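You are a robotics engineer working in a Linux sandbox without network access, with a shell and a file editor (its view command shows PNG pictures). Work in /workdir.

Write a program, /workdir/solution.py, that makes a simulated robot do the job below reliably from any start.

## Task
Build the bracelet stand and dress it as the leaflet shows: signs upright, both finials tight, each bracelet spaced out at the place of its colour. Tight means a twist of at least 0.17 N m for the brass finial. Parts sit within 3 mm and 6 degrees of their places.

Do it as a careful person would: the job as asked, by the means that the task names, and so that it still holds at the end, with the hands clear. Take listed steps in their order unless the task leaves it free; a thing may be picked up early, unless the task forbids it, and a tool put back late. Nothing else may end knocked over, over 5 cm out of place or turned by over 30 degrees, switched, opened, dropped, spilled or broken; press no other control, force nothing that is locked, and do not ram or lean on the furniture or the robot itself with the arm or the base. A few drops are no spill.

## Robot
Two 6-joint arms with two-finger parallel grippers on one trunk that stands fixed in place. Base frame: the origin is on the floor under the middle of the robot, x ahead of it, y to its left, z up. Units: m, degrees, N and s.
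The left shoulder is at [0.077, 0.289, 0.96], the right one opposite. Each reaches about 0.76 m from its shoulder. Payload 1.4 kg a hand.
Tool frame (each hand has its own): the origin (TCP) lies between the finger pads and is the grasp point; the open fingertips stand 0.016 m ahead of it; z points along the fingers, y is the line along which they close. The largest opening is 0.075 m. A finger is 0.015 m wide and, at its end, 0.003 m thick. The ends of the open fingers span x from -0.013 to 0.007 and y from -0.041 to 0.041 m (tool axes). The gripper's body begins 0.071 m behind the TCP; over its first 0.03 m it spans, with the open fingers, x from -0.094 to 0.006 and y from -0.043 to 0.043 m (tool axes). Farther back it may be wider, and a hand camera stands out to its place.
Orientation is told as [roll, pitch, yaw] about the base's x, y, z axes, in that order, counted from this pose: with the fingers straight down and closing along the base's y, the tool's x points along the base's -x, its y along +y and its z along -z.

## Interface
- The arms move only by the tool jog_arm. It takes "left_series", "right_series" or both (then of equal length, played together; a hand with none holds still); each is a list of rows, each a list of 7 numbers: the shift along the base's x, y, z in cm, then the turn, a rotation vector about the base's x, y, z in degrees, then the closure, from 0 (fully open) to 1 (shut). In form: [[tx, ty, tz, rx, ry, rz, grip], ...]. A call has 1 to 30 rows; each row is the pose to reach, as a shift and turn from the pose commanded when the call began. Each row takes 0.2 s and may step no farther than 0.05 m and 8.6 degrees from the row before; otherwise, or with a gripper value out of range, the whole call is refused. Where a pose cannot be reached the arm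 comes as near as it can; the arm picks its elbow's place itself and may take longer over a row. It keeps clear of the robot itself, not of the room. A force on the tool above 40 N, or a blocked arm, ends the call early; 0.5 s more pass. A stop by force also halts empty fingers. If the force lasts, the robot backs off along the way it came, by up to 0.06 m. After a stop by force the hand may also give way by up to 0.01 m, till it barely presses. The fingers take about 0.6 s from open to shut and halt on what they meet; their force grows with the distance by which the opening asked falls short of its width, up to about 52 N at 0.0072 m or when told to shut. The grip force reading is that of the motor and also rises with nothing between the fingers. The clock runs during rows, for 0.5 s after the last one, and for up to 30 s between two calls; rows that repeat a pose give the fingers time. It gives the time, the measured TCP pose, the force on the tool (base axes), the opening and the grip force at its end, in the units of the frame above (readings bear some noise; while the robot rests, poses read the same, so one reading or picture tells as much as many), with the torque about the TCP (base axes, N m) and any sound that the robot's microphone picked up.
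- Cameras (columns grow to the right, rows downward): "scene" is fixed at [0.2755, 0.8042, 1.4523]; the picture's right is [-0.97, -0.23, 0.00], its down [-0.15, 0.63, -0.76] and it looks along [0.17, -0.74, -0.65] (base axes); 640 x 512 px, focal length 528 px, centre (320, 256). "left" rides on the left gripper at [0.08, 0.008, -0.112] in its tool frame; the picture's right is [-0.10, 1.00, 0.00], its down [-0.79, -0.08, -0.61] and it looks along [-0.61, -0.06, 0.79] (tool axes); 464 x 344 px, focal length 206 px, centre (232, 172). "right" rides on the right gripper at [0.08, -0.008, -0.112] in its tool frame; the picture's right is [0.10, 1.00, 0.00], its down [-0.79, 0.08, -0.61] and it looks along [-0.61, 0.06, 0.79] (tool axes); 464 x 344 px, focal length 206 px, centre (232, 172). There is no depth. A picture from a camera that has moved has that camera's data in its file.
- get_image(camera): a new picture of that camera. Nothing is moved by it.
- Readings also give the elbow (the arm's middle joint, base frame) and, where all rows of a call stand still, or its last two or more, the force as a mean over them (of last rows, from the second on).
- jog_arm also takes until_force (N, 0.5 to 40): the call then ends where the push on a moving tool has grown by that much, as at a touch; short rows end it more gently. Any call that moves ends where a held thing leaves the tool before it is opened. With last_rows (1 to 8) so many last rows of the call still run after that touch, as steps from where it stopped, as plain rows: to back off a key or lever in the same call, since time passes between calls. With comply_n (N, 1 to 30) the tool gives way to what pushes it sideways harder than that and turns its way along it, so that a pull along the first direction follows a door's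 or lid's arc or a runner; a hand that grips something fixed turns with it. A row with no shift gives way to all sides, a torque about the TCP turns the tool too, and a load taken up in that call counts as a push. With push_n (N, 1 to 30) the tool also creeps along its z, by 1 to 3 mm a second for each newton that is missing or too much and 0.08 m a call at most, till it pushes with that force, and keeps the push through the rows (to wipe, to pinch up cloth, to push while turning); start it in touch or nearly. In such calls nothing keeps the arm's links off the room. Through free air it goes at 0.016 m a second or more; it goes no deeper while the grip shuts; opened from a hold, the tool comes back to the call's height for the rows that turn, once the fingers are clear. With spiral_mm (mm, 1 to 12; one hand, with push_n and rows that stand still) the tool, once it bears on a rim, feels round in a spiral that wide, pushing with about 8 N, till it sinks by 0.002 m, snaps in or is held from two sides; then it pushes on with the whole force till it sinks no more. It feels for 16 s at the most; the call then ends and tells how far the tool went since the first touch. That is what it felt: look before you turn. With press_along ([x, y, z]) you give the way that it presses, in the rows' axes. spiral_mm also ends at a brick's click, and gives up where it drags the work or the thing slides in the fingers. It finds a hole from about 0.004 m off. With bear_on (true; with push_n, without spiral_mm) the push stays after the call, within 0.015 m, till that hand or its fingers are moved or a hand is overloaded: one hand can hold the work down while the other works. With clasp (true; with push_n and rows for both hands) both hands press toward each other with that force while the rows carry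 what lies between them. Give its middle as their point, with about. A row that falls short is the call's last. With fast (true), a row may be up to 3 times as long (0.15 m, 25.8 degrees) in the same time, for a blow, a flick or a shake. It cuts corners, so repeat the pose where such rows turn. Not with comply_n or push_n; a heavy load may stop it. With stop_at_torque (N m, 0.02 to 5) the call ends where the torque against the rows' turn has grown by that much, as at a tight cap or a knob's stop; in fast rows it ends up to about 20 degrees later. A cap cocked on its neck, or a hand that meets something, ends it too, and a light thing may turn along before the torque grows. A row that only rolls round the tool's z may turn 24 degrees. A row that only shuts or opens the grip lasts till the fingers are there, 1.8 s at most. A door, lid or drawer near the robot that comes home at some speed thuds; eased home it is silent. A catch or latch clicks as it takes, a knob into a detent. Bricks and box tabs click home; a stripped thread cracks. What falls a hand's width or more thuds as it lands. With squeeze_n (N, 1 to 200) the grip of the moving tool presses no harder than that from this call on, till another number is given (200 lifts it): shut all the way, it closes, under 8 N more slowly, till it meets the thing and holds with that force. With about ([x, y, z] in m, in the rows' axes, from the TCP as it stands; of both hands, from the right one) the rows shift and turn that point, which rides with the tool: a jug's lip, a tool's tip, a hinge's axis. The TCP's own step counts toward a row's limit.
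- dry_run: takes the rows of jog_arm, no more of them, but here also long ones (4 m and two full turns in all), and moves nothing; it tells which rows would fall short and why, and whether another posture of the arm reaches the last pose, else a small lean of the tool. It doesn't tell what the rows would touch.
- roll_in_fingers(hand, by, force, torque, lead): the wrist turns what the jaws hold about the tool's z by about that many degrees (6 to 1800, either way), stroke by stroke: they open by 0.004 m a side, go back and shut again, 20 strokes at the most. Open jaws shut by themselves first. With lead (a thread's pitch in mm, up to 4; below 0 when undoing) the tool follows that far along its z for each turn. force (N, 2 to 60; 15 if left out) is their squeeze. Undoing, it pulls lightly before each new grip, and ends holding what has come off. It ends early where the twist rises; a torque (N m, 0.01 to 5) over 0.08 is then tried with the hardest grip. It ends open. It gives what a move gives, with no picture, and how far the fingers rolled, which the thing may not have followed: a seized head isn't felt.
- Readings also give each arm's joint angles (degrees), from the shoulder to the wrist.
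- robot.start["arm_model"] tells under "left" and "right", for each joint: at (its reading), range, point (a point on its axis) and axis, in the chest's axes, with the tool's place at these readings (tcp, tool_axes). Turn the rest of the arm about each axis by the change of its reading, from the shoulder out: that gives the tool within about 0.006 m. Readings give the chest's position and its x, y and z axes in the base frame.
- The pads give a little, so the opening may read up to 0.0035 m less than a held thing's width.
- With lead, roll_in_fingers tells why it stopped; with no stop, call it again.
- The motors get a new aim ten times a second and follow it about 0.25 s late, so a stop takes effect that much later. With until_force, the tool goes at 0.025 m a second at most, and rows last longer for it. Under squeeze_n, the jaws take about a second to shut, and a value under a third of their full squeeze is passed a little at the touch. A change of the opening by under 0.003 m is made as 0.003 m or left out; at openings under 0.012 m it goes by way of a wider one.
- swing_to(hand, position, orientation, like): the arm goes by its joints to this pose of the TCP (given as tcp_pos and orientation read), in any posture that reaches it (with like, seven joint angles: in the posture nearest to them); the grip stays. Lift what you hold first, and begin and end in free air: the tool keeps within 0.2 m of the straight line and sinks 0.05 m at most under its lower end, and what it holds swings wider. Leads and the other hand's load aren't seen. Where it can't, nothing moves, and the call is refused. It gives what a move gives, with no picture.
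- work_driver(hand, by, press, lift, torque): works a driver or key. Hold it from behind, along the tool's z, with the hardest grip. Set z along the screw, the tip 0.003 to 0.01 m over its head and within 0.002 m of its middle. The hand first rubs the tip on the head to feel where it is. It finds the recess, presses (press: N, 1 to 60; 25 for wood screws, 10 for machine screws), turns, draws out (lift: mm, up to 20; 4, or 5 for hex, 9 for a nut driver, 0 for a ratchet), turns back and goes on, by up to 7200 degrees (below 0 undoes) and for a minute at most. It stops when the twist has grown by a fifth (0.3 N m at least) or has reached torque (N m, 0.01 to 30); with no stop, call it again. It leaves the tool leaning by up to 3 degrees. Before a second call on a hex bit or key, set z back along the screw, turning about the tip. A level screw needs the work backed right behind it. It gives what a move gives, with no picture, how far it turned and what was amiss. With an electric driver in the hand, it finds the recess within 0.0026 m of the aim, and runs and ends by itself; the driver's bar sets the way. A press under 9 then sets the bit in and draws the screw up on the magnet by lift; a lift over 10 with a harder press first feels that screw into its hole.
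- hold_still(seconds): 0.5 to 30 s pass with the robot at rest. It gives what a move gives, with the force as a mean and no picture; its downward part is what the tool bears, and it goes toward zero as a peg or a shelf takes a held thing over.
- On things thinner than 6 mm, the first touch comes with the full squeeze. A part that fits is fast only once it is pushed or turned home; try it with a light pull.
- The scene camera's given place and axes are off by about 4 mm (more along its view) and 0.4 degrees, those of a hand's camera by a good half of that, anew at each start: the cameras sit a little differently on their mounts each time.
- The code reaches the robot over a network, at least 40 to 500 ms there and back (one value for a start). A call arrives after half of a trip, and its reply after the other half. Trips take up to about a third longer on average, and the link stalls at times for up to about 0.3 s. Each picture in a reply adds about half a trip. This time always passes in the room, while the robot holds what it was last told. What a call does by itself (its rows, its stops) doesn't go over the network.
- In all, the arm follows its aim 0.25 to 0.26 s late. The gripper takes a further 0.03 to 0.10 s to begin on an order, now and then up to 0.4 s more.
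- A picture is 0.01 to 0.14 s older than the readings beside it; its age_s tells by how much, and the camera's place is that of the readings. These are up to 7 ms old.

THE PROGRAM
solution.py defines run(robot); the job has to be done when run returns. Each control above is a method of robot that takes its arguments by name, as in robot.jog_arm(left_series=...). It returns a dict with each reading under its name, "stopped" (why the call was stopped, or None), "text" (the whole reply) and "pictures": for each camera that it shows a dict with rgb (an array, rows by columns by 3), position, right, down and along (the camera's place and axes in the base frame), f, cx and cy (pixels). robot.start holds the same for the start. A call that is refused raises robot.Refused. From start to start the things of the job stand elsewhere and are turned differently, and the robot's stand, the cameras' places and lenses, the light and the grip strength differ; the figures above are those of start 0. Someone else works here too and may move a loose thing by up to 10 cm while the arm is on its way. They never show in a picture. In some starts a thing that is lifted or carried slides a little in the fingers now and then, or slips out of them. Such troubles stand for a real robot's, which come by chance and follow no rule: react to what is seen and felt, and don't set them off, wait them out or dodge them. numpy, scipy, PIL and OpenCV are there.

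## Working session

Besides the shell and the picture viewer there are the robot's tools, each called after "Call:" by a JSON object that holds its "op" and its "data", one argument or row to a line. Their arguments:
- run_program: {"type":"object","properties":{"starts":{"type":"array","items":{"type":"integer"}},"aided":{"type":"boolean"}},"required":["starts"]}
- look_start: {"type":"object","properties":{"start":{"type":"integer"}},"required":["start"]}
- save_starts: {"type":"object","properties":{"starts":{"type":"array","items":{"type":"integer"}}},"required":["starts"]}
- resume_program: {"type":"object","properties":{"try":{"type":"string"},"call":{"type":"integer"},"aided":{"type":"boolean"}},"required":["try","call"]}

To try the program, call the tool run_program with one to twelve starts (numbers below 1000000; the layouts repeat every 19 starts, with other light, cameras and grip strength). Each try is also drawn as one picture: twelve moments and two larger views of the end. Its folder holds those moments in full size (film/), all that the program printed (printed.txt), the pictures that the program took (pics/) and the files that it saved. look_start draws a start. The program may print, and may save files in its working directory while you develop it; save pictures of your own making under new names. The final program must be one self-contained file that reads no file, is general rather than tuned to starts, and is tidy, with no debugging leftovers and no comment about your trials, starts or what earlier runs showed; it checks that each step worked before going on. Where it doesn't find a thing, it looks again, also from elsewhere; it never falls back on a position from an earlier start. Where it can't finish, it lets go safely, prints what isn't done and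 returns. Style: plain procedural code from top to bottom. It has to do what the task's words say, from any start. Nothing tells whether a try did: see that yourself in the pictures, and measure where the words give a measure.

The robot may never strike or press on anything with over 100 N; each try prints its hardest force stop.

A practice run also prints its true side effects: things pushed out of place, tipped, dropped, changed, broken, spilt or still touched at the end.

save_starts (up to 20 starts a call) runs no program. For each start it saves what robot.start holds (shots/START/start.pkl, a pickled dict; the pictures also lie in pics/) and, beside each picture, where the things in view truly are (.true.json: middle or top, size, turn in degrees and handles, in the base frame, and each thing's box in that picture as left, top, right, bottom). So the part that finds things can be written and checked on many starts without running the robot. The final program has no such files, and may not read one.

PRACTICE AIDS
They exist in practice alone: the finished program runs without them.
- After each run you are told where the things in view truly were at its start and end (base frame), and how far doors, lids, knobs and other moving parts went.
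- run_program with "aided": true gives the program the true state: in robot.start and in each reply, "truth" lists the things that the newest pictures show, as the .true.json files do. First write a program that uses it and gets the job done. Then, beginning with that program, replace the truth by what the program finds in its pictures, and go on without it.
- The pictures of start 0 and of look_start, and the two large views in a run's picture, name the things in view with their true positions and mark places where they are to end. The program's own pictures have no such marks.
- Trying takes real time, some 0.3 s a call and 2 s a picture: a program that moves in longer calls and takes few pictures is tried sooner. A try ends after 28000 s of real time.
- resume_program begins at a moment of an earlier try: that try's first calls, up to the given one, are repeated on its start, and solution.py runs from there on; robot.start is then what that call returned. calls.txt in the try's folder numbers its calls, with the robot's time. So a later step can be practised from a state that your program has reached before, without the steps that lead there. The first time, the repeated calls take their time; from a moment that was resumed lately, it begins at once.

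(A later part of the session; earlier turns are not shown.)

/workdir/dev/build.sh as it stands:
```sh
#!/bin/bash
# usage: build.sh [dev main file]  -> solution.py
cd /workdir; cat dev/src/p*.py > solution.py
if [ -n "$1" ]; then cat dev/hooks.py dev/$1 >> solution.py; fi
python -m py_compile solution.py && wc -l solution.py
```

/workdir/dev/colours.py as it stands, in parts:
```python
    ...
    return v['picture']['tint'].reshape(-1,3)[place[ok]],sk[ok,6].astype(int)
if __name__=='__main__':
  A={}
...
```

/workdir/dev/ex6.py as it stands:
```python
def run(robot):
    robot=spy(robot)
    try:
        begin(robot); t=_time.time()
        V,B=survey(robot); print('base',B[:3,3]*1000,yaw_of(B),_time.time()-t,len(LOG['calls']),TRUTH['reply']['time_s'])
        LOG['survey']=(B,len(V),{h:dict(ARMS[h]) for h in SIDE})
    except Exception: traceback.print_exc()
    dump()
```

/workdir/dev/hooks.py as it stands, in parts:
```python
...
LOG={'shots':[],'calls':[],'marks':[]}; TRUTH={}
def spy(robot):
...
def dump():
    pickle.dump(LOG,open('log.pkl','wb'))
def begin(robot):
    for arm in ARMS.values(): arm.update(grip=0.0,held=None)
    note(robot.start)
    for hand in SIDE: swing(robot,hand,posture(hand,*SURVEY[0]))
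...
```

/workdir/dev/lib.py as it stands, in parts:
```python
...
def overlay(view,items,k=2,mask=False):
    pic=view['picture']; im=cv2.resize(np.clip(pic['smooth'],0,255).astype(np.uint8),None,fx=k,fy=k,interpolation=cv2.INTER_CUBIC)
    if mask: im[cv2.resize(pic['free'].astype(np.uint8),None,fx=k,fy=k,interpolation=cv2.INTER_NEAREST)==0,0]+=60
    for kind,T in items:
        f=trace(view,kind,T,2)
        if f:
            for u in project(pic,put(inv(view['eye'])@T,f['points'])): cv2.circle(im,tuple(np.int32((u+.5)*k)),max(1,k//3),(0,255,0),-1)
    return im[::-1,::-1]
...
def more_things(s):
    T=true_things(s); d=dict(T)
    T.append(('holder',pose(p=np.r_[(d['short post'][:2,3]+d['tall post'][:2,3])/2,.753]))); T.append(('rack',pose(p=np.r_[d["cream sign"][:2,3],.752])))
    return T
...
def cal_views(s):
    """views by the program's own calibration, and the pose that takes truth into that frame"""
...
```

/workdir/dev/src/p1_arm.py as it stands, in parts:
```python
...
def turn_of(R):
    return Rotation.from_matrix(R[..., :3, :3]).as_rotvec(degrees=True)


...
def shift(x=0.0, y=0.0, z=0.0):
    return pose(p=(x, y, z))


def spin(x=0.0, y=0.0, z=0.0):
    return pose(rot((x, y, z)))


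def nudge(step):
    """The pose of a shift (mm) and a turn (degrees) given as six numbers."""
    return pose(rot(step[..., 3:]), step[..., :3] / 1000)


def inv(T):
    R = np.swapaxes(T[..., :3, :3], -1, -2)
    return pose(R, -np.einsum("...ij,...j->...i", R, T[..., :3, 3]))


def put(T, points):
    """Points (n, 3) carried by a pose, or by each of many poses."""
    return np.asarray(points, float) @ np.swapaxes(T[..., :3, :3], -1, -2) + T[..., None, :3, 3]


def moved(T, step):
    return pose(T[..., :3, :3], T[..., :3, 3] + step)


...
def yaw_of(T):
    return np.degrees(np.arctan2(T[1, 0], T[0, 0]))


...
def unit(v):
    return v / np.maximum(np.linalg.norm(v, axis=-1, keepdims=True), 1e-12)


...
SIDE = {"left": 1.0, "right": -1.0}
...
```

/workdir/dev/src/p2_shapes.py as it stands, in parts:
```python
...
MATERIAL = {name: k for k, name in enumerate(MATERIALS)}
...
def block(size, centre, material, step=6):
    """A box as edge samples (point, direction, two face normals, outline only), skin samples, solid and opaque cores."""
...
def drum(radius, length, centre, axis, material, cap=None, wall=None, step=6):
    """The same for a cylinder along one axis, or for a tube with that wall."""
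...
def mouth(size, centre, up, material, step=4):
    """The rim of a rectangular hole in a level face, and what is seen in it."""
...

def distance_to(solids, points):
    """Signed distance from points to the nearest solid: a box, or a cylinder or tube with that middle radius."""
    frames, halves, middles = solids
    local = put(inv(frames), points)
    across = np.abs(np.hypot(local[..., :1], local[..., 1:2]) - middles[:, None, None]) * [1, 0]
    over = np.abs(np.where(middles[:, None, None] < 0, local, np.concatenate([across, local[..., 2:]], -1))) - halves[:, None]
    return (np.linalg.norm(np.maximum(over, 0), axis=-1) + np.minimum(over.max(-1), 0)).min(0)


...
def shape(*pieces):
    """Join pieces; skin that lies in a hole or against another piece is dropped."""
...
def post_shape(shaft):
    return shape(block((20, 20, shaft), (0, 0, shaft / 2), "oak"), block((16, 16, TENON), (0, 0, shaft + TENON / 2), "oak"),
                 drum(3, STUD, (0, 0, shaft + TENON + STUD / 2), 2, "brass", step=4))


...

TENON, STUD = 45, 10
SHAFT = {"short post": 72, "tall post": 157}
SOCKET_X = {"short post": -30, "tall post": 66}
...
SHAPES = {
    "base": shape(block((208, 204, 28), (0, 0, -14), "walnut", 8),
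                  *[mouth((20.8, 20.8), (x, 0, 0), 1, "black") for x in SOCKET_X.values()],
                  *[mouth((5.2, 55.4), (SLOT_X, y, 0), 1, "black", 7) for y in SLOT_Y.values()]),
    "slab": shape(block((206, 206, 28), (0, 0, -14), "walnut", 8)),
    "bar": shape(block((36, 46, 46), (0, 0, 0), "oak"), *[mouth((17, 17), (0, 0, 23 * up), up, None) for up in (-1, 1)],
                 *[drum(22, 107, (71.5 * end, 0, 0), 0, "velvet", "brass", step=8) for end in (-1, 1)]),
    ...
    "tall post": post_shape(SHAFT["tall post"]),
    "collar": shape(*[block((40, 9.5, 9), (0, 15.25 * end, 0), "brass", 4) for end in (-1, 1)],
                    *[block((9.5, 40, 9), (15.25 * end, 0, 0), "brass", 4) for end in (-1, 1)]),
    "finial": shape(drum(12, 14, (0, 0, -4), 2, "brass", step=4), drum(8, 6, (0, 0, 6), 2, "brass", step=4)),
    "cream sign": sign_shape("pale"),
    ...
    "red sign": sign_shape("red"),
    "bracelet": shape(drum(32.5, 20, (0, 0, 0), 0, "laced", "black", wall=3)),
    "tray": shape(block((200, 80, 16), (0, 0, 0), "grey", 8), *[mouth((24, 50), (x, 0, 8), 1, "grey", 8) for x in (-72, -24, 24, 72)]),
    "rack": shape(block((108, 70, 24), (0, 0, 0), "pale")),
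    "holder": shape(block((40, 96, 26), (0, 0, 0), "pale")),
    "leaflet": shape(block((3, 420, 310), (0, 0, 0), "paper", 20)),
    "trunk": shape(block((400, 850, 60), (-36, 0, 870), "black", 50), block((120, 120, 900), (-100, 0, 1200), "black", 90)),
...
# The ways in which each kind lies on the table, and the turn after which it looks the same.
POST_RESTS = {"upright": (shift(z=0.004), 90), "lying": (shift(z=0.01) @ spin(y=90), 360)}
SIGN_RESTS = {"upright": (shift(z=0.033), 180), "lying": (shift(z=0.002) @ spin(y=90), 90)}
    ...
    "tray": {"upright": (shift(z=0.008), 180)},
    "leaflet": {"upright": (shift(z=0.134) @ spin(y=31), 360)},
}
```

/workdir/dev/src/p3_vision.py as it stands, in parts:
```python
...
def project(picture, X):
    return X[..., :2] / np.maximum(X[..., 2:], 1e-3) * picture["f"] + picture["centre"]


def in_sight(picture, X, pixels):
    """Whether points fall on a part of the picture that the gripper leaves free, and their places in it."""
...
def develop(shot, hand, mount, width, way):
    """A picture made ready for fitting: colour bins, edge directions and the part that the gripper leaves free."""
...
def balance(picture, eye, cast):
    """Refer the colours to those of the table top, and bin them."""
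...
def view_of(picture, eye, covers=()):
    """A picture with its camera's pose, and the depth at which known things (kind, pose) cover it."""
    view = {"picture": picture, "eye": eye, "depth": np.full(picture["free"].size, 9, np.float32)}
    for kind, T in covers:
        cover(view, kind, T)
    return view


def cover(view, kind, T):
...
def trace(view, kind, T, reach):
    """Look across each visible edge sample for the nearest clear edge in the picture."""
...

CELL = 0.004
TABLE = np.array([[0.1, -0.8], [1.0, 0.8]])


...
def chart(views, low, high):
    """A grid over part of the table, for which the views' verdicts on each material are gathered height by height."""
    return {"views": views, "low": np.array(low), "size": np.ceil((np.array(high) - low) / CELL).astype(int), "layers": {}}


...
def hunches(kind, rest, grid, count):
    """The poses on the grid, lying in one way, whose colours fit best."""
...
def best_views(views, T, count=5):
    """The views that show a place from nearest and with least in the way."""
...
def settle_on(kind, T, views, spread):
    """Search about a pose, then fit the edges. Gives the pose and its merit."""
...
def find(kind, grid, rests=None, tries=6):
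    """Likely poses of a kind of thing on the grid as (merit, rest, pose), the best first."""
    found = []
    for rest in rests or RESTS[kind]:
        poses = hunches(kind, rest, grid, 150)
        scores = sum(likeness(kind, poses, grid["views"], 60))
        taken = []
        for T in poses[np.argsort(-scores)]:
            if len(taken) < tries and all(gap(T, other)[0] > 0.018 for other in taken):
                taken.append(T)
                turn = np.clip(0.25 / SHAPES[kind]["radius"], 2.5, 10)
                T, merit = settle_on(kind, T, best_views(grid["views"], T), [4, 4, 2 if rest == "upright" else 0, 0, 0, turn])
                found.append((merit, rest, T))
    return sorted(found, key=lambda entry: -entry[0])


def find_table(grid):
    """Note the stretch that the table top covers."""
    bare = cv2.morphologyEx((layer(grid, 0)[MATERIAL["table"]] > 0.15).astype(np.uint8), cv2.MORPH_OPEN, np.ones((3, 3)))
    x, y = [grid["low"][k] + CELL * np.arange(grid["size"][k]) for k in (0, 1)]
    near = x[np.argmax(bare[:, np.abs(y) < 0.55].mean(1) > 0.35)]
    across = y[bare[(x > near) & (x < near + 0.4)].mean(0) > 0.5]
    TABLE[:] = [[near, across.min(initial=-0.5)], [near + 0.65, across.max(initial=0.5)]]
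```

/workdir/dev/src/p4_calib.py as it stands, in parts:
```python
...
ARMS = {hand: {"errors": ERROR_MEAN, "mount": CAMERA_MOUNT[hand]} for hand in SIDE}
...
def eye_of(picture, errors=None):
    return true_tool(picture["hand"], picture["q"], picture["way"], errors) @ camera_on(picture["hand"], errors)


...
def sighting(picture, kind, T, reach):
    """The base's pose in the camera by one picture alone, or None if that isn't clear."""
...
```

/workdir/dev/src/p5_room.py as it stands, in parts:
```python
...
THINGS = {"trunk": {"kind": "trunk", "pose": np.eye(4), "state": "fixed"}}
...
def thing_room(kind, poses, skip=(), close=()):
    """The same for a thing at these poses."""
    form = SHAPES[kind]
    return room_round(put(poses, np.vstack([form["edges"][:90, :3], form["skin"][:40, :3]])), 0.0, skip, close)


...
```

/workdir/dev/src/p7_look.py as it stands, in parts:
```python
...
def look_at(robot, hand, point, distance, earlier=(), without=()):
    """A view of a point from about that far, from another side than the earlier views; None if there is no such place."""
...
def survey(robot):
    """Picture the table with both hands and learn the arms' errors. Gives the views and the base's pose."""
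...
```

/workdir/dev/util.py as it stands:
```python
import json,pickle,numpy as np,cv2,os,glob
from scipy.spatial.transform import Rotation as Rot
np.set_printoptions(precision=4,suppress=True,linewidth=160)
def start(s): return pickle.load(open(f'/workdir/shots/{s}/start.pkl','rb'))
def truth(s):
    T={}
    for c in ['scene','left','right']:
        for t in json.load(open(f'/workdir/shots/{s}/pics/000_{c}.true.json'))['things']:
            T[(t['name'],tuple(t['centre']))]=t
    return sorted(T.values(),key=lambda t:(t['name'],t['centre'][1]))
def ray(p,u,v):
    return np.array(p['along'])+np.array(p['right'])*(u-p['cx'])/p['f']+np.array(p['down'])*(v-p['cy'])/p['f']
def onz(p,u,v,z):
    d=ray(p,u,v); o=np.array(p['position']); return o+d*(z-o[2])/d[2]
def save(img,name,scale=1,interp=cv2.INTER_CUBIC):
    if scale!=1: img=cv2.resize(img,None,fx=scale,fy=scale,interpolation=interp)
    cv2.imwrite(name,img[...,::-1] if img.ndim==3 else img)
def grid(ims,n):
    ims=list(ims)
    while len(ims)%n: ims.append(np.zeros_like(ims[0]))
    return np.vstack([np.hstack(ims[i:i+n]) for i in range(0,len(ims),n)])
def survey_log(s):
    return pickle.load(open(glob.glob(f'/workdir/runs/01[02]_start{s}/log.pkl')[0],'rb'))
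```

View /tmp/o.png

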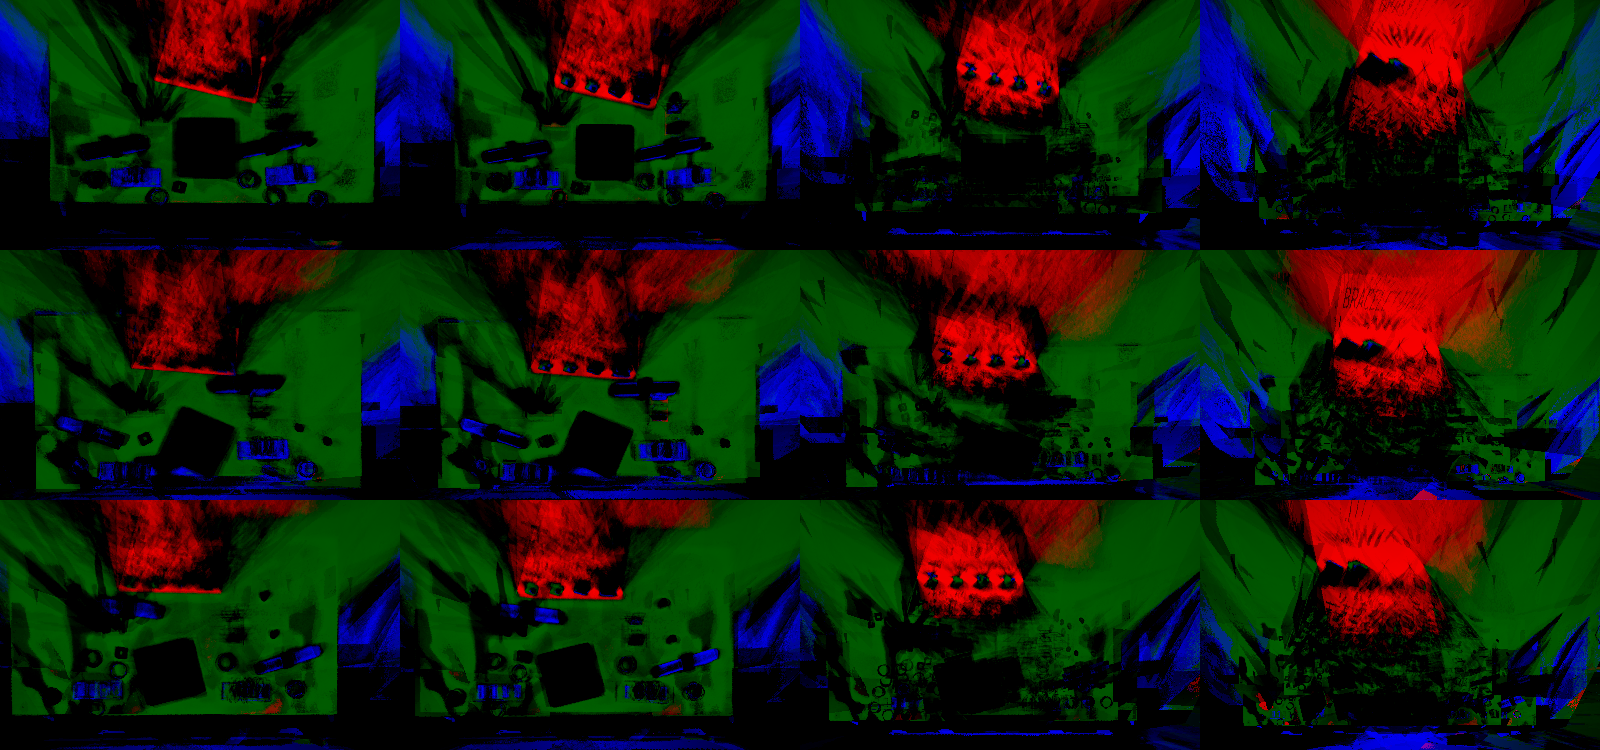

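```bash
cd /workdir/dev && python - <<'E'
p='src/p2_shapes.py'; s=open(p).read()
s=s.replace('''    "leaflet": shape(block((3, 420, 310), (0, 0, 0), "paper", 20)),''','''    "leaflet": shape(block((3, 420, 310), (0, 0, 155), "paper", 50), patch(block((3.4, 420, 10), (0, 0, 6), "paper", 8)),
                     patch(block((3, 420, 20), (0, 0, -15), "table", 10))),''')
s=s.replace('''def distance_to(''','''def patch(piece):
    """Only the colour of a piece."""
    return {**piece, "edges": [], "solids": [], "cores": []}


def distance_to(''')
s=s.replace('(shift(z=0.134) @ spin(y=31), 360)','(spin(y=31), 360)')
open(p,'w').write(s)
p='src/p3_vision.py'; s=open(p).read()
s=s.replace("mean(1) > 0.35)]","mean(1) > 0.12)]").replace("bare[(x > near) & (x < near + 0.4)].mean(0) > 0.5]","bare[(x > near) & (x < near + 0.4)].mean(0) > 0.3]")
s=s.replace('''        poses = hunches(kind, rest, grid, 150)
''','''        poses = hunches(kind, rest, grid, 200)
        poses = poses[thing_room(kind, poses, ["table", *HOLDERS]) > -0.005]
''')
s=s.replace('''CELL = 0.004
''','''CELL = 0.004
HOLDERS = ["rack", "holder", "tray 1", "tray 2"]
''')
open(p,'w').write(s)
E
cat > det1.py <<'E'
from lib import *
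np.set_printoptions(precision=3)
for s in map(int,sys.argv[1:]):
    TABLE[:]=[[.1,-.8],[1,.8]]
    for n in list(THINGS)[1:]: del THINGS[n]
    V,B,F2=cal_views(s); TT=[(k,F2@T) for k,T in more_things(s)]; G=chart(V,(.1,-.8),(1,.8)); find_table(G); print('start',s,TABLE.ravel(),'%.3f'%(dict(TT)['tall post'][0,3]-.31))
    for v in V: cover(v,'base',B)
    THINGS['base']=dict(kind='base',pose=B,state='loose'); R=[]
    for kind,rests,n in (('leaflet',None,1),('bar',['upright'],2),('tall post',['upright'],1),('short post',['upright'],1),('red sign',['upright'],1),('black sign',['upright'],1),('bracelet',None,8),('tray',None,2),('collar',None,2),('finial',['upright'],2)):
        G=chart(V,TABLE[0]-.05,TABLE[1]); t=time.time(); F=find(kind,G,rests,n+3); o=''
        for m,r,T in F[:n+1]:
            d=[np.linalg.norm(P[:3,3]-T[:3,3]) for k,P in TT if k==kind]
            o+=' %d%s%s'%(m*100,r[0],'/%.0f'%(1000*min(d)) if d and min(d)<.03 else '(%d,%d)'%(T[0,3]*1000,T[1,3]*1000))
        print(' ',kind[:5],o,end=';')
        for i,(m,r,T) in enumerate(F[:n]):
            THINGS[kind+' %d'%(i+1)]=dict(kind=kind,pose=T,state='loose'); R.append((kind,T))
            if kind!='tray':
                for v in V: cover(v,kind,T)
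    print(); pickle.dump(R,open(f'/tmp/d{s}.pkl','wb'))
E
export OMP_NUM_THREADS=1 OPENBLAS_NUM_THREADS=1; (python det1.py 0 2 5 > /tmp/a.txt 2>&1 & python det1.py 9 13 3 > /tmp/b.txt 2>&1; wait); cat /tmp/a.txt /tmp/b.txt | tr -s ' '
```

```text
start 0 [ 0.288 -0.696 0.938 0.596] 0.296
 leafl 53u(731,-18) 51u(753,73); bar 74u/1 72u/3 15u(816,21); tall 57u/5 0u(934,-78); short 34u/5 6u(928,82); red s 62u/3 36u(761,-162); black 45u(849,190) 41u(328,601); brace 67l/2 66l/2 65l/1 62u/5 60u/2 58l(296,-470) 52l(309,-293) 44u/6 42l(926,155); tray 59u(389,250) 31u(387,-315) 25u(880,127); colla 69u/1 65u/3 10u(747,-180); finia 72u(522,-437) 66u(731,-307) 36u(731,273);
start 2 [ 0.188 -0.648 0.838 0.644] 0.195
 leafl 60u(607,-121) 53u(617,-31); bar 70u/4 63u/3 18u(681,-160); tall 58u/3 6u(243,640); short 40u/3 24u(293,-654); red s 61u/3 29u(659,-153); black 49u(335,-327) 40u(187,146); brace 67l/0 65l/3 61l/3 61l/6 58u/4 57u(281,-374) 41u(655,-173) 37l(640,-186) 36l(216,175); tray 58u(280,-301) 48u(382,317) 42u(287,-275); colla 71u/3 68u/2 23u(686,13); finia 69u(670,-395) 55u(684,228) 43u(618,-318);
start 5 [ 0.192 -0.604 0.842 0.696] 0.198
 leafl 46u(646,125) 29u(636,200); bar 68u/2 66u/2 0u(782,57); tall 63u/3 15u(264,-607); short 41u/5 22u(268,-608); red s 57u/2 4u(689,241); black 48u(733,358) 42u(760,362); brace 69l/4 58l(252,-401) 57u/3 50u/3 50u/3 49u/3 43l(838,359) 40u(780,349) 39l(220,22); tray 56u(259,312) 51u(293,-257) 33u(250,313); colla 68u/3 65u/3 22u(700,-24); finia 73u(480,-446) 71u(612,-274) 51u(646,447);
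start 9 [ 0.156 -0.644 0.806 0.656] 0.142
 leafl 46u(611,72) 43u(617,156); bar 67u/4 64u/3 15u(665,-2); tall 58u/3 16u(199,-647); short 39u/3 21u(284,-651); red s 54u/2 14u(677,157); black 46u(186,-15) 46u(190,21); brace 67l/5 44u(181,-114) 42u(729,286) 41u(181,-94) 38u(180,-144) 38u(180,-79) 38u(242,182) 38l(785,272) 38l(162,161); tray 50u(294,-250) 36u(202,296) 24u(744,252); colla 71u/2 66u/5 13u(182,455); finia 70u(382,-397) 69u(328,-509) 45u(529,330);
start 13 [ 0.24 -0.548 0.89 0.748] 0.245
 leafl 41u(725,117) 35u(730,136); bar 66u/3 49u/2 0u(870,141); tall 53u/4 21u(308,753); short 32u/6 24u(326,753); red s 62u/2 0u(790,245); black 40u(810,320) 35u(883,321); brace 68l/1 64l/3 60l/4 55u/2 51l/2 48l/3 34u(843,317) 32u(752,-31) 32u(766,-8); tray 33u(332,427) 21u(793,234) 0u(787,170); colla 71u/1 62u/5 12u(864,334); finia 74u(554,-295) 67u(705,-258) 46u(720,488);
start 3 [ 0.292 -0.504 0.942 0.796] 0.300
 leafl 58u(743,61) 56u(744,61); bar 68u/1 68u/2 4u(823,-4); tall 60u/1 7u(931,-31); short 32u/5 5u(931,179); red s 55u/2 20u(806,-79); black 36u(794,277) 33u(865,295); brace 67l/1 64l/2 61u/3 58u/2 55u/2 54u/1 48u(388,-225) 43u(781,-75) 42u(801,-62); tray 49u(366,433) 21u(373,504) 19u(353,478); colla 69u/2 61u/4 12u(794,-104); finia 74u(563,-255) 72u(476,-341) 49u(724,602);
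```

```bash
cd /workdir/dev && python - <<'E'
import pickle,numpy as np
R=pickle.load(open('/tmp/d0.pkl','rb'))
R=[(k,T.round(4).tolist()) for k,T in R if k!='black sign']
open('ex7.py','w').write('R='+repr(R)+'''
def run(robot):
    robot=spy(robot)
    try:
        begin(robot); V,B=survey(robot); THINGS['base']=dict(kind='base',pose=B,state='loose')
        for i,(k,T) in enumerate(R): THINGS[k+str(i)]=dict(kind=k,pose=np.array(T),state='loose')
        for n,p in (('rack',(.61,-.295,.752)),('holder',(.605,.18,.753))): THINGS[n]=dict(kind=n,pose=shift(*p),state='fixed')
        THINGS['bs']=dict(kind='black sign',pose=shift(.65,-.295,.773),state='loose')
        LOG['survey']=(B,len(V))
        for h,tag,p,d,n in (('right','finial',(.522,-.437,.751),.19,4),('right','rack',(.61,-.295,.77),.21,4),('right','tray',(.39,-.32,.76),.24,3),('right','ring',(.376,-.189,.75),.19,3),('right','trunk',(.164,-.1,.87),.3,2),
              ('left','collar',(.349,.079,.744),.19,3),('left','tall',(.605,.21,.93),.19,4),('left','short',(.605,.15,.8),.22,3),('left','bar',(.489,.331,.763),.21,4),('left','tray',(.385,.25,.77),.22,3),('left','base',(.46,-.024,.768),.21,3),('left','trunk',(.164,.1,.87),.3,2)):
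            W=[]; p=np.array(p)
            for k in range(n):
                near=[m for m,t in THINGS.items() if m!='trunk' and np.linalg.norm(t['pose'][:3,3]-p)<.2]
                v=look_at(robot,h,p,d,W,near)
                if v: W.append(v); LOG['marks'].append((tag,p,len(LOG['shots'])-1))
            print(tag,len(W))
    except Exception: traceback.print_exc()
    dump()
''')
E
./build.sh ex7.py
```

```text
1116 solution.py
```

Call:
{"op": "run_program", "data": {
  "starts": [0],
  "aided": true
}}

```text
start 0: the program ran to its end; ended at 405 s after 155 calls; force stops 0; side effects: none; picture: runs/014_start0/film.png
truly, at the start (base frame, m): weighted stand base middle [0.494, -0.024, 0.754], turned -90.0 degrees; short oak post middle [0.605, 0.15, 0.809], turned -90.0 degrees; square brass collar middle [0.349, 0.079, 0.744], turned -104.0 degrees; velvet bar middle [0.489, 0.331, 0.763], turned 101.0 degrees; tall oak post middle [0.605, 0.21, 0.852], turned -90.0 degrees; square brass collar middle [0.734, 0.279, 0.744], turned -11.0 degrees; velvet bar middle [0.502, -0.278, 0.763], turned 101.0 degrees; sign plate middle [0.61, -0.295, 0.773], turned -90.0 degrees; sign plate middle [0.65, -0.295, 0.773], turned -90.0 degrees; sign plate middle [0.57, -0.295, 0.773], turned -90.0 degrees; wide laced bracelet middle [0.398, -0.386, 0.778], turned -87.0 degrees; wide laced bracelet middle [0.307, 0.161, 0.75], turned 171.0 degrees; wide laced bracelet middle [0.385, 0.274, 0.778], turned -90.0 degrees; wide laced bracelet middle [0.377, -0.189, 0.75], turned -69.0 degrees; wide laced bracelet middle [0.385, 0.226, 0.778], turned -90.0 degrees; wide laced bracelet middle [0.375, 0.412, 0.75], turned 70.0 degrees
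truly, at the end (base frame, m): weighted stand base middle [0.494, -0.024, 0.754], turned -90.0 degrees; short oak post middle [0.605, 0.15, 0.809], turned -90.0 degrees; square brass collar middle [0.349, 0.079, 0.744], turned -104.0 degrees; velvet bar middle [0.489, 0.331, 0.763], turned 101.0 degrees; tall oak post middle [0.605, 0.21, 0.852], turned -90.0 degrees; square brass collar middle [0.734, 0.279, 0.744], turned -11.0 degrees; velvet bar middle [0.502, -0.278, 0.763], turned 101.0 degrees; sign plate middle [0.61, -0.295, 0.773], turned -90.0 degrees; sign plate middle [0.65, -0.295, 0.773], turned -90.0 degrees; sign plate middle [0.57, -0.295, 0.773], turned -90.0 degrees; wide laced bracelet middle [0.398, -0.386, 0.778], turned -87.0 degrees; wide laced bracelet middle [0.307, 0.161, 0.75], turned 171.0 degrees; wide laced bracelet middle [0.385, 0.274, 0.778], turned -90.0 degrees; wide laced bracelet middle [0.377, -0.189, 0.75], turned -69.0 degrees; wide laced bracelet middle [0.385, 0.226, 0.778], turned -90.0 degrees; wide laced bracelet middle [0.375, 0.412, 0.75], turned 70.0 degrees
finial 4
rack 4
tray 3
ring 3
trunk 2
collar 3
tall 4
short 3
bar 4
tray 3
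base 3
trunk 2
```

```bash
cd /workdir/dev && cat >> lib.py <<'E'
def run_log(n,s=None): return pickle.load(open(glob.glob(f'/workdir/runs/{n:03d}_start{"*" if s is None else s}/log.pkl')[0],'rb'))
def shot_view(p,cov=()):
    h=p['cam']; ARMS[h].update(p['arm']); pic=develop(p,h,ARMS[h]['mount'],p['w'],p['way'])
    if 'cast' in ARMS[h]: balance(pic,eye_of(pic),ARMS[h]['cast'])
    return view_of(pic,eye_of(pic),cov)
def zoom(v,items,at,size=.05,px=300,gain=1):
    X=put(inv(v['eye']),[at])[0]; u=project(v['picture'],X); r=size*v['picture']['f']/X[2]; k=px/(2*r)
    M=np.array([[k,0,px/2-k*u[0]],[0,k,px/2-k*u[1]]]); im=np.clip(255*(cv2.warpAffine(v['picture']['smooth'],M,(px,px),flags=cv2.INTER_CUBIC).clip(0)*gain/255)**.8,0,255).astype(np.uint8)
    for kind,T in items:
        f=trace(v,kind,T,2)
        if f:
            for w in project(v['picture'],put(inv(v['eye'])@T,f['points'])): cv2.circle(im,tuple(np.int32(np.round(M@[w[0],w[1],1]))),1,(0,255,0),-1)
    return im[::-1,::-1]
E
python - <<'E'
from lib import *
L=run_log(14); ims=[]
for tag,p,i in L['marks']:
    if tag in('finial','rack','collar','tall','ring','bar','short'): ims.append(zoom(shot_view(L['shots'][i]),[],p,dict(finial=.025,rack=.075,collar=.035,tall=.045,ring=.05,bar=.05,short=.08)[tag],260))
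save(grid(ims,7),'/tmp/o.png')
E
```

```text
(no output)
```

View /tmp/o.png

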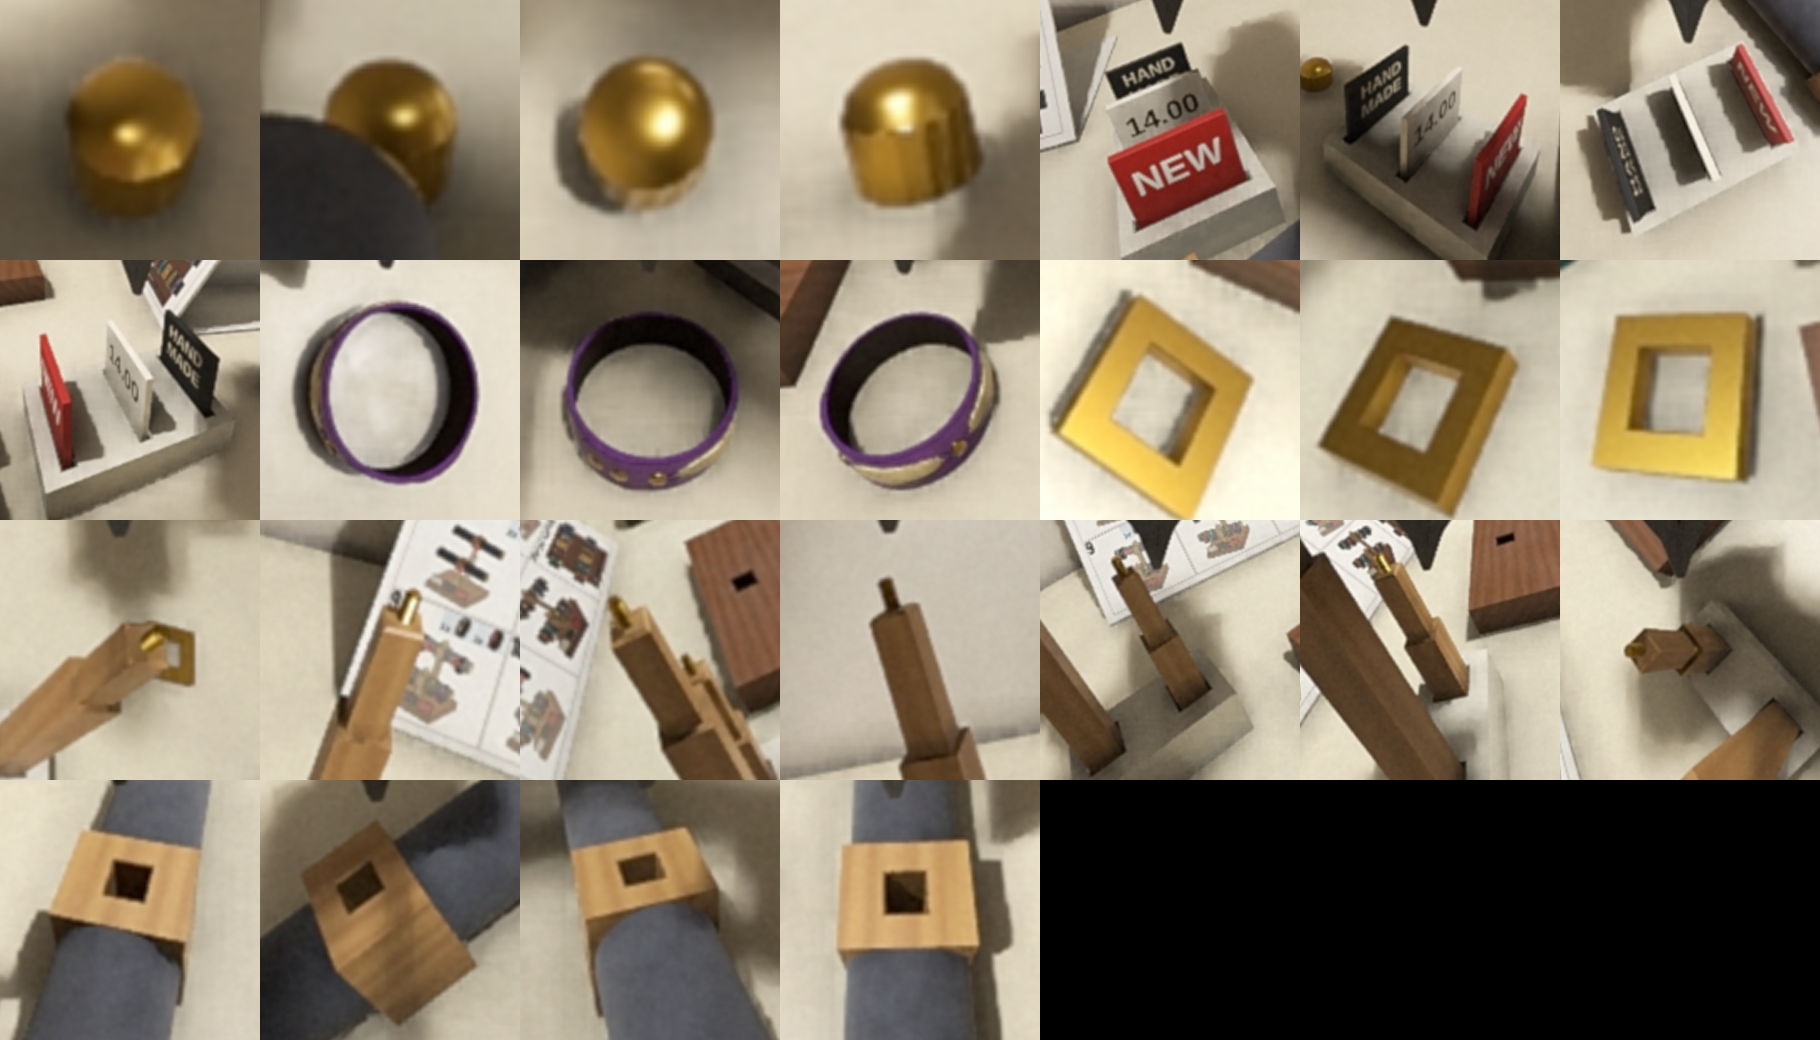

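```bash
cd /workdir/dev && cat > dims.py <<'E'
from lib import *
np.set_printoptions(precision=2,linewidth=200)
L=run_log(14); VW={}
for tag,p,i in L['marks']: VW.setdefault(tag+L['shots'][i]['cam'][0],[]).append(shot_view(L['shots'][i]))
def fit(name,build,p0,T,views,sd=3,spread=(3,3,.3,.1,.1,3),reach=(5,3,2,2,2),size=.05,at=(0,0,0)):
    p=np.array(p0,float); SHAPES['x']=build(*p); T=settle_on('x',T,views,spread)[0]; T0=T; N=np.zeros((len(views),6))
    for rc in reach:
        SHAPES['x']=build(*p); E=SHAPES['x']['edges'][:,:3]; J=np.stack([(build(*(p+1e-5*e))['edges'][:,:3]-E)/1e-5 for e in np.eye(len(p))],-1)
        F=[trace(v,'x',T@nudge(n),rc) for v,n in zip(views,N)]
        def res(z):
            r=[z[:len(p)]/sd*.3,z[len(p):len(p)+6]/np.array(spread),(z[len(p)+6:].reshape(-1,6)/[.5,.5,.3,.15,.15,.15]).ravel()]
            for v,f,n in zip(views,F,z[len(p)+6:].reshape(-1,6)):
                if f: X=put(inv(v['eye'])@T@nudge(z[len(p):len(p)+6])@nudge(n),(E+J@z[:len(p)])[f['which']]); r.append(((f['pixels']-project(v['picture'],X))*f['normal']).sum(1)*np.sqrt(f['weight'])/.5)
            return np.concatenate(r)
        z=least_squares(res,np.r_[np.zeros(len(p)+6),N.ravel()],loss='cauchy',max_nfev=25).x; T=T@nudge(z[len(p):len(p)+6]); N=z[len(p)+6:].reshape(-1,6); p=p+z[:len(p)]+1e-3
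    SHAPES['x']=build(*p); print(name,p,T[:3,3]*1000,'%.1f'%yaw_of(T),'nudge',N.std(0))
    return [zoom(v,[('x',T@nudge(n))],put(T,[at])[0],size,300) for v,n in list(zip(views,N))[-2:]]
if __name__=='__main__':
  ims=[]
  ims+=fit('finial r,h,r2,h2',lambda r,h,r2,h2: shape(drum(r,h,(0,0,h/2),2,'brass',step=3),drum(r2,h2,(0,0,h+h2/2),2,'brass',step=3)),[11.1,14.2,8.1,4.1],shift(.522,-.437,.74),VW['finialr'][::2]+VW['finialr'][3:],size=.025,at=(0,0,.01))
  ims+=fit('collar o,i,t',lambda o,i,t: shape(block((o,o,t),(0,0,t/2),'brass',3),mouth((i,i),(0,0,t),1,None,3)),[40.1,21.1,9.1],moved(spin(z=-104),[.349,.079,.74]),VW['collarl'],size=.035)
  ims+=fit('ring R,w,wall',lambda R,w,wall: shape(drum(R,w,(0,0,w/2),2,'laced','black',wall,3)),[32.5,20.1,2.5],shift(.377,-.189,.74),VW['ringr'])
  ims+=fit('bar hx,hy,hz,hole,r,L',lambda hx,hy,hz,hole,r,Lh: shape(block((hx,hy,hz),(0,0,hz/2),'oak',3),mouth((hole,hole),(0,0,hz),1,None,3),*[drum(r,Lh-hx/2,(e*(Lh+hx/2)/2,0,23),0,'velvet','brass') for e in(-1,1)]),[36.1,46.1,46.1,16.6,22,125.2],moved(spin(z=101),[.489,.331,.74]),VW['barl'],at=(0,0,.03))
  post=lambda w,sh,tw,tl,sr,sl: shape(block((w,w,sh),(0,0,sh/2),'oak',3),block((tw,tw,tl),(0,0,sh+tl/2),'oak',3),drum(sr,sl,(0,0,sh+tl+sl/2),2,'brass',step=2))
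  ims+=fit('tall w,shaft,tw,tl,sr,sl',post,[20.1,157.1,16.1,45.1,2.6,10.1],shift(.605,.21,.746),VW['talll'],at=(0,0,.18))
  ims+=fit('short',post,[20.1,72.1,16.1,45.1,2.6,10.1],shift(.605,.15,.746),VW['shortl'],at=(0,0,.09))
  ims+=fit('holder',lambda a,b,c,m: shape(block((a,b,c),(0,0,c/2),'pale',3),*[mouth((m,m),(0,y,c),1,None) for y in(-30,30)]),[40.1,96.1,26.1,22],shift(.605,.18,.74),VW['shortl']+VW['barl'][:1],size=.08)
  ims+=fit('rack',lambda a,b,c,sw,sh: shape(block((a,b,c),(0,0,c/2),'pale',3),*[block((4,sw,sh),(x,0,6+sh/2),'pale',3) for x in(-40,0,40)]),[108.1,70.1,24.1,54.1,54.1],shift(.61,-.295,.74),VW['rackr'],size=.08)
  tray=lambda a,b,c,u,v: shape(block((a,b,c),(0,0,c/2),'grey',5),*[mouth((u,v),(x,0,c),1,'grey',4) for x in(-72,-24,24,72)])
  ims+=fit('tray',tray,[200.1,80.1,16.1,24.1,50.1],moved(spin(z=93),[.394,-.314,.74]),VW['trayr'],size=.11,reach=(8,5,3,2,2))
  ims+=fit('base',lambda a,b,m,sx,su,sv,x1,x2: shape(block((a,b,28),(0,0,-14),'walnut',6),*[mouth((m,m),(x,0,0),1,'black',3) for x in(x1,x2)],*[mouth((su,sv),(sx,y,0),1,'black',3) for y in(-64,0,64)]),[208.1,204.1,20.8,-86,5.2,55.4,-30,66],shift(.494,-.024,.768),VW['basel'],size=.12)
  save(grid(ims,6),'/tmp/o.png')
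E
rm /tmp/o.png; python dims.py
```

```text
finial r,h,r2,h2 [12.47 13.57  8.6   5.63] [ 522.37 -437.46  740.76] -6.3 nudge [0.08 0.3  0.7  0.01 0.01 0.  ]
collar o,i,t [40.6  22.25  8.77] [344.81  81.19 739.45] -104.6 nudge [1.01 0.38 0.34 0.01 0.02 0.09]
ring R,w,wall [31.56 18.77  2.2 ] [ 374.98 -189.25  740.09] -1.3 nudge [0.99 0.86 0.16 0.02 0.03 0.  ]
bar hx,hy,hz,hole,r,L [ 37.2   47.33  46.33  15.34  22.46 125.61] [487.8  331.34 736.47] 100.6 nudge [1.07 0.64 0.51 0.02 0.01 0.11]
tall w,shaft,tw,tl,sr,sl [ 20.56 153.71  14.41  47.08   2.43  11.86] [606.3  208.32 746.91] -0.9 nudge [0.1  1.77 0.06 0.04 0.04 0.05]
short [20.86 63.83 14.54 46.52  2.21 12.  ] [606.43 148.86 745.76] -0.3 nudge [1.56 3.2  0.05 0.12 0.1  0.01]
holder [44.37 94.08 30.57 23.73] [605.71 181.92 739.72] -0.4 nudge [0.57 1.54 1.42 0.01 2.16 0.03]
rack [103.89  72.02  22.16  53.47  53.87] [ 607.18 -294.7   740.14] -0.0 nudge [0.54 0.36 0.57 0.2  0.39 0.05]
tray [210.77  72.45  13.18  26.95  53.76] [ 390.57 -314.09  744.15] 92.9 nudge [0.31 0.32 1.08 0.04 0.43 0.35]
base [210.06 206.03  21.47 -87.29   5.43  56.27 -30.65  65.85] [490.5  -21.72 766.24] -0.4 nudge [0.52 1.64 0.47 0.24 0.31 0.09]
```

```bash
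cd /workdir/dev && cat > cal4.py <<'E'
from lib import *
np.set_printoptions(precision=2,linewidth=200)
L=run_log(14); B,n=L['survey']; S=L['shots']; print([ (t['name'],t['size']) for t in truth(0)][::2], S[0]['f'],S[-1]['f'],[p['f'] for p in S if p['cam']=='right'][0])
arm={h:[p for p in S if p['cam']==h][-1]['arm'] for h in SIDE}
for h in SIDE: print(arm[h]['errors'])
for i,p in enumerate(S):
    p['arm']=arm[p['cam']]; v=shot_view(p); r=sighting(v['picture'],'base',B,6)
    if r:
        T=v['eye']@r[2]; sd=np.sqrt(np.diag(np.linalg.inv(r[3].T@r[3])))
        if i>=n or i%4==0: print(i,p['cam'][0],'d %.2f'%np.linalg.norm(r[2][:3,3]),(T-B)[:3,3]*1000,turn_of(T@inv(B)),'along %.1f'%(1000*(T-B)[:3,3]@unit(T[:3,3]-v['eye'][:3,3])),v['picture']['q'].round(0))
E
python cal4.py
```

```text
[('short oak post', [0.02, 0.02, 0.127]), ('sign plate', [0.054, 0.004, 0.054]), ('square brass collar', [0.04, 0.04, 0.009]), ('tall oak post', [0.02, 0.02, 0.212]), ('velvet bar', [0.25, 0.046, 0.046]), ('wide laced bracelet', [0.02, 0.065, 0.065]), ('wide laced bracelet', [0.02, 0.065, 0.065]), ('wide laced bracelet', [0.02, 0.065, 0.065])] 206.0 206.0 206.0
[[-0.04  0.69  0.32 -0.3  -0.58 -3.28]
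 [ 1.05 -1.44  0.37  0.16 -0.59  0.  ]
 [-0.42 -0.25  0.23 -0.05 -0.06  0.14]
 [-0.16 -0.    0.02  0.01 -0.02 -0.04]
 [ 0.   -0.04 -0.05 -0.04  0.06  0.  ]
 [ 0.    0.    0.   -0.1   0.06  0.  ]]
[[ 0.02  0.84  0.19 -0.11  0.26  0.88]
 [-1.06  1.44  1.14 -0.04 -1.22  0.  ]
 [ 0.16 -0.06 -0.07 -0.01 -0.18  0.03]
 [-0.07  0.01 -0.01  0.01  0.02 -0.01]
 [ 0.   -0.04 -0.05 -0.17 -0.03  0.  ]
 [ 0.    0.    0.   -0.12 -0.28  0.  ]]
0 l d 0.73 [-0.36 -1.12 -0.09] [-0.05  0.12  0.06] along 0.7 [-44.  10.  89.  80.  89. -44.]
4 l d 0.41 [-0.49  0.42  0.01] [ 0.08 -0.2   0.2 ] along -0.3 [ 45.  12.  83.  56. 103.  57.]
12 l d 0.48 [ 1.1  -0.   -0.56] [ 0.14 -0.23  0.13] along 1.2 [48. 13. 85. 80. 93. 48.]
16 r d 0.39 [-0.8   0.55  0.41] [ 0.12 -0.13  0.11] along -0.7 [ 34.  28.  57.  76. 102.  32.]
20 r d 0.48 [ 0.42  0.24 -0.42] [ 0.09 -0.03  0.07] along 0.6 [ 31.  -5.  98.  69.  84. -18.]
28 r d 0.55 [ 0.97  0.9  -0.97] [ 0.24  0.02 -0.01] along 1.6 [  5. -10. 109.  79.  90.   5.]
37 r d 0.44 [-1.23  0.65 -0.12] [-0.13  0.01  0.14] along 0.8 [ -7.  59.  44.  62.  62. -64.]
38 r d 0.48 [-1.76  0.81 -0.03] [0.03 0.09 0.08] along 0.0 [-20.  38.  84.  67.  66. -23.]
42 r d 0.26 [ 0.2  -0.29 -0.18] [ 0.21 -0.66  0.09] along 0.1 [ 18.  22. 114.  37. 103.  62.]
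43 r d 0.35 [-0.33  1.47  0.31] [ 0.22 -0.15  0.19] along 0.7 [  2.  21. 123.  20.  65.   1.]
44 r d 0.58 [ 1.14  0.84 -0.86] [-0.02 -0.07 -0.02] along 1.6 [ 61. -25. 110.  80.  89.   0.]
45 r d 0.50 [ 0.66  1.82 -0.92] [ 0.14 -0.16  0.2 ] along 2.0 [ 23. -26. 116.  85.  59. -81.]
46 l d 0.29 [-3.15  1.2   0.55] [-0.47  0.02  0.05] along -2.9 [ 14.  40. 102.  39.  61.  36.]
47 l d 0.25 [-3.87 -1.32 -0.46] [ 0.54 -0.27 -0.36] along -3.0 [ 44.  52.  69.  73. 115.  69.]
51 l d 0.48 [ 0.67  1.57 -0.65] [-0.22  0.32 -0.15] along -1.0 [  2.  38.  53.  66.  58. -86.]
53 l d 0.25 [-3.    0.54 -2.74] [ 0.29 -0.73  0.19] along 0.8 [ 26.  41.  76.  31. 113.  -0.]
54 l d 0.36 [-2.54  1.34 -0.17] [-0.14  0.27 -0.34] along -0.9 [ 10.  33.  90.  24.  69. -63.]
56 l d 0.49 [-2.52 -2.13 -0.45] [-0.24  0.31 -0.25] along 1.9 [ -5.  36.  85.  52.  77. -61.]
61 l d 0.44 [-3.57 -1.32  1.02] [-0.26 -0.1   0.03] along -1.3 [-11.   9. 127.  27.  67.   8.]
62 l d 0.47 [-2.09  2.56  0.59] [-0.2   0.53  0.16] along -3.0 [ -5.  36.  87.  68.  63. -53.]
63 l d 0.22 [-1.99  2.35 -1.39] [-0.31 -0.05 -0.04] along -1.4 [ 36.  35.  88.  28.  79. -18.]
65 l d 0.22 [-3.02 -2.11  0.27] [-0.01 -0.19 -0.1 ] along -0.9 [ 25.  50.  64.  61.  76. 104.]
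67 l d 0.53 [ 3.5  -2.23 -2.68] [-0.31  0.29 -0.05] along 4.7 [ 24. -26. 117.  84.  60. -76.]
```

```bash
cd /workdir/dev && python - <<'E'
p='src/p2_shapes.py'; s=open(p).read()
s=s.replace('block((16, 16, TENON)','block((14, 14, TENON)').replace('drum(3, STUD','drum(2.4, STUD').replace('TENON, STUD = 45, 10','TENON, STUD = 46, 12')
s=s.replace('{"short post": 72, "tall post": 157}','{"short post": 69, "tall post": 154}').replace('mouth((17, 17)','mouth((15, 15)').replace('(20.8, 20.8)','(21, 21)')
s=s.replace('block((40, 9.5, 9), (0, 15.25 * end, 0)','block((40, 9, 9), (0, 15.5 * end, 0)').replace('block((9.5, 40, 9), (15.25 * end, 0, 0)','block((9, 40, 9), (15.5 * end, 0, 0)')
s=s.replace('drum(12, 14, (0, 0, -4), 2, "brass", step=4), drum(8, 6, (0, 0, 6), 2, "brass", step=4)','drum(12, 14.5, (0, 0, -3.75), 2, "brass", step=4), drum(8, 5, (0, 0, 6), 2, "brass", step=4)')
s=s.replace('drum(32.5, 20, (0, 0, 0), 0, "laced", "black", wall=3)','drum(31.7, 19.5, (0, 0, 0), 0, "laced", "black", wall=2.4)')
s=s.replace('block((200, 80, 16), (0, 0, 0), "grey", 8), *[mouth((24, 50)','block((210, 72, 16), (0, 0, 0), "grey", 8), *[mouth((26, 54)')
s=s.replace('block((108, 70, 24)','block((104, 72, 22)').replace('block((40, 96, 26)','block((44, 94, 30)').replace('(shift(z=0.004), 90)','(shift(z=0.006), 90)')
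open(p,'w').write(s)
E
cat > rc.py <<'E'
from lib import *
np.set_printoptions(precision=2,linewidth=200)
L=run_log(14); B,n=L['survey']; S=L['shots']; arm={h:[p for p in S if p['cam']==h][-1]['arm'] for h in SIDE}
for p in S: p['arm']=arm[p['cam']]
V=[shot_view(p) for p in S]
up=lambda x,y,a: moved(spin(z=a),[x,y,.778]); fl=lambda x,y: moved(spin(y=90),[x,y,.75])
R=dict(purple=fl(.375,-.189),teal=fl(.306,.161),red=fl(.376,.412),white=fl(.309,-.293),blue=fl(.296,-.47),orange=up(.396,-.387,93),green=up(.384,.226,90),yellow=up(.384,.274,90))
im=np.full((520,780,3),255,np.uint8); ims=[]
for c,T in R.items():
    W=best_views(V,T,10); T,m=settle_on('bracelet',T,W[:5],[2,2,1,0,0,2]); sk=SHAPES['bracelet']['skin']; A=[];I=[]
    for v in W:
        X=put(inv(v['eye'])@T,sk[:,:3]); seen,pl=in_sight(v['picture'],X,project(v['picture'],X)); e=(inv(T)@v['eye'])[:3,3]
        ok=seen&((unit(e-sk[:,:3])*sk[:,3:6]).sum(1)>.35)&(put(T,sk[:,:3])[:,2]>(.76 if T[2,3]>.76 else 0)); t=v['picture']['tint'].reshape(-1,3)[pl]
        A.append(t[ok&(sk[:,6]==MATERIAL['laced'])]); I.append(t[ok&(sk[:,6]!=MATERIAL['laced'])])
    A=np.vstack(A); I=np.vstack(I); print(c,'%.2f'%m,len(A),np.median(A,0),'inner',np.median(I,0))
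    col=dict(purple=(150,0,200),teal=(0,160,160),red=(220,0,0),white=(120,120,120),blue=(0,0,255),orange=(255,120,0),green=(0,170,0),yellow=(210,200,0))[c]
    for a in A[::2]: cv2.circle(im,(int(360+a[0]*250),int(230-a[1]*190)),1,col,-1)
for x in np.arange(-1.25,1.6,.25): cv2.line(im,(int(360+x*250),0),(int(360+x*250),520),(200,200,200) if x else (0,0,0))
for y in np.arange(-1.5,1.3,.25): cv2.line(im,(0,int(230-y*190)),(780,int(230-y*190)),(200,200,200) if y else (0,0,0))
T=[i for t,p,i in L['marks'] if t=='trunk']
o=grid([cv2.resize(np.ascontiguousarray(overlay(V[i],[('trunk',np.eye(4))],2)),(350,260),interpolation=cv2.INTER_AREA) for i in T],2)
save(np.hstack([im,(255*(o/255)**.6).astype(np.uint8)]),'/tmp/o.png')
E
rm /tmp/o.png; python rc.py
```

```text
purple 0.76 264 [ 0.27  0.18 -1.26] inner [ 0.15  0.03 -2.22]
teal 0.69 304 [-0.23 -0.02 -1.37] inner [ 0.07 -0.   -2.38]
red 0.64 334 [ 0.39 -0.11 -1.41] inner [ 0.13 -0.   -2.28]
white 0.70 207 [ 0.08 -0.11 -1.2 ] inner [ 0.08  0.   -2.42]
blue 0.70 304 [-0.05  0.32 -1.46] inner [ 0.11  0.08 -2.2 ]
orange 0.55 335 [ 0.62 -0.43 -1.05] inner [ 0.26 -0.06 -2.11]
green 0.49 349 [-0.26 -0.44 -1.05] inner [ 0.03 -0.08 -2.01]
yellow 0.49 343 [ 0.17 -0.88 -0.75] inner [ 0.15 -0.05 -1.92]
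```

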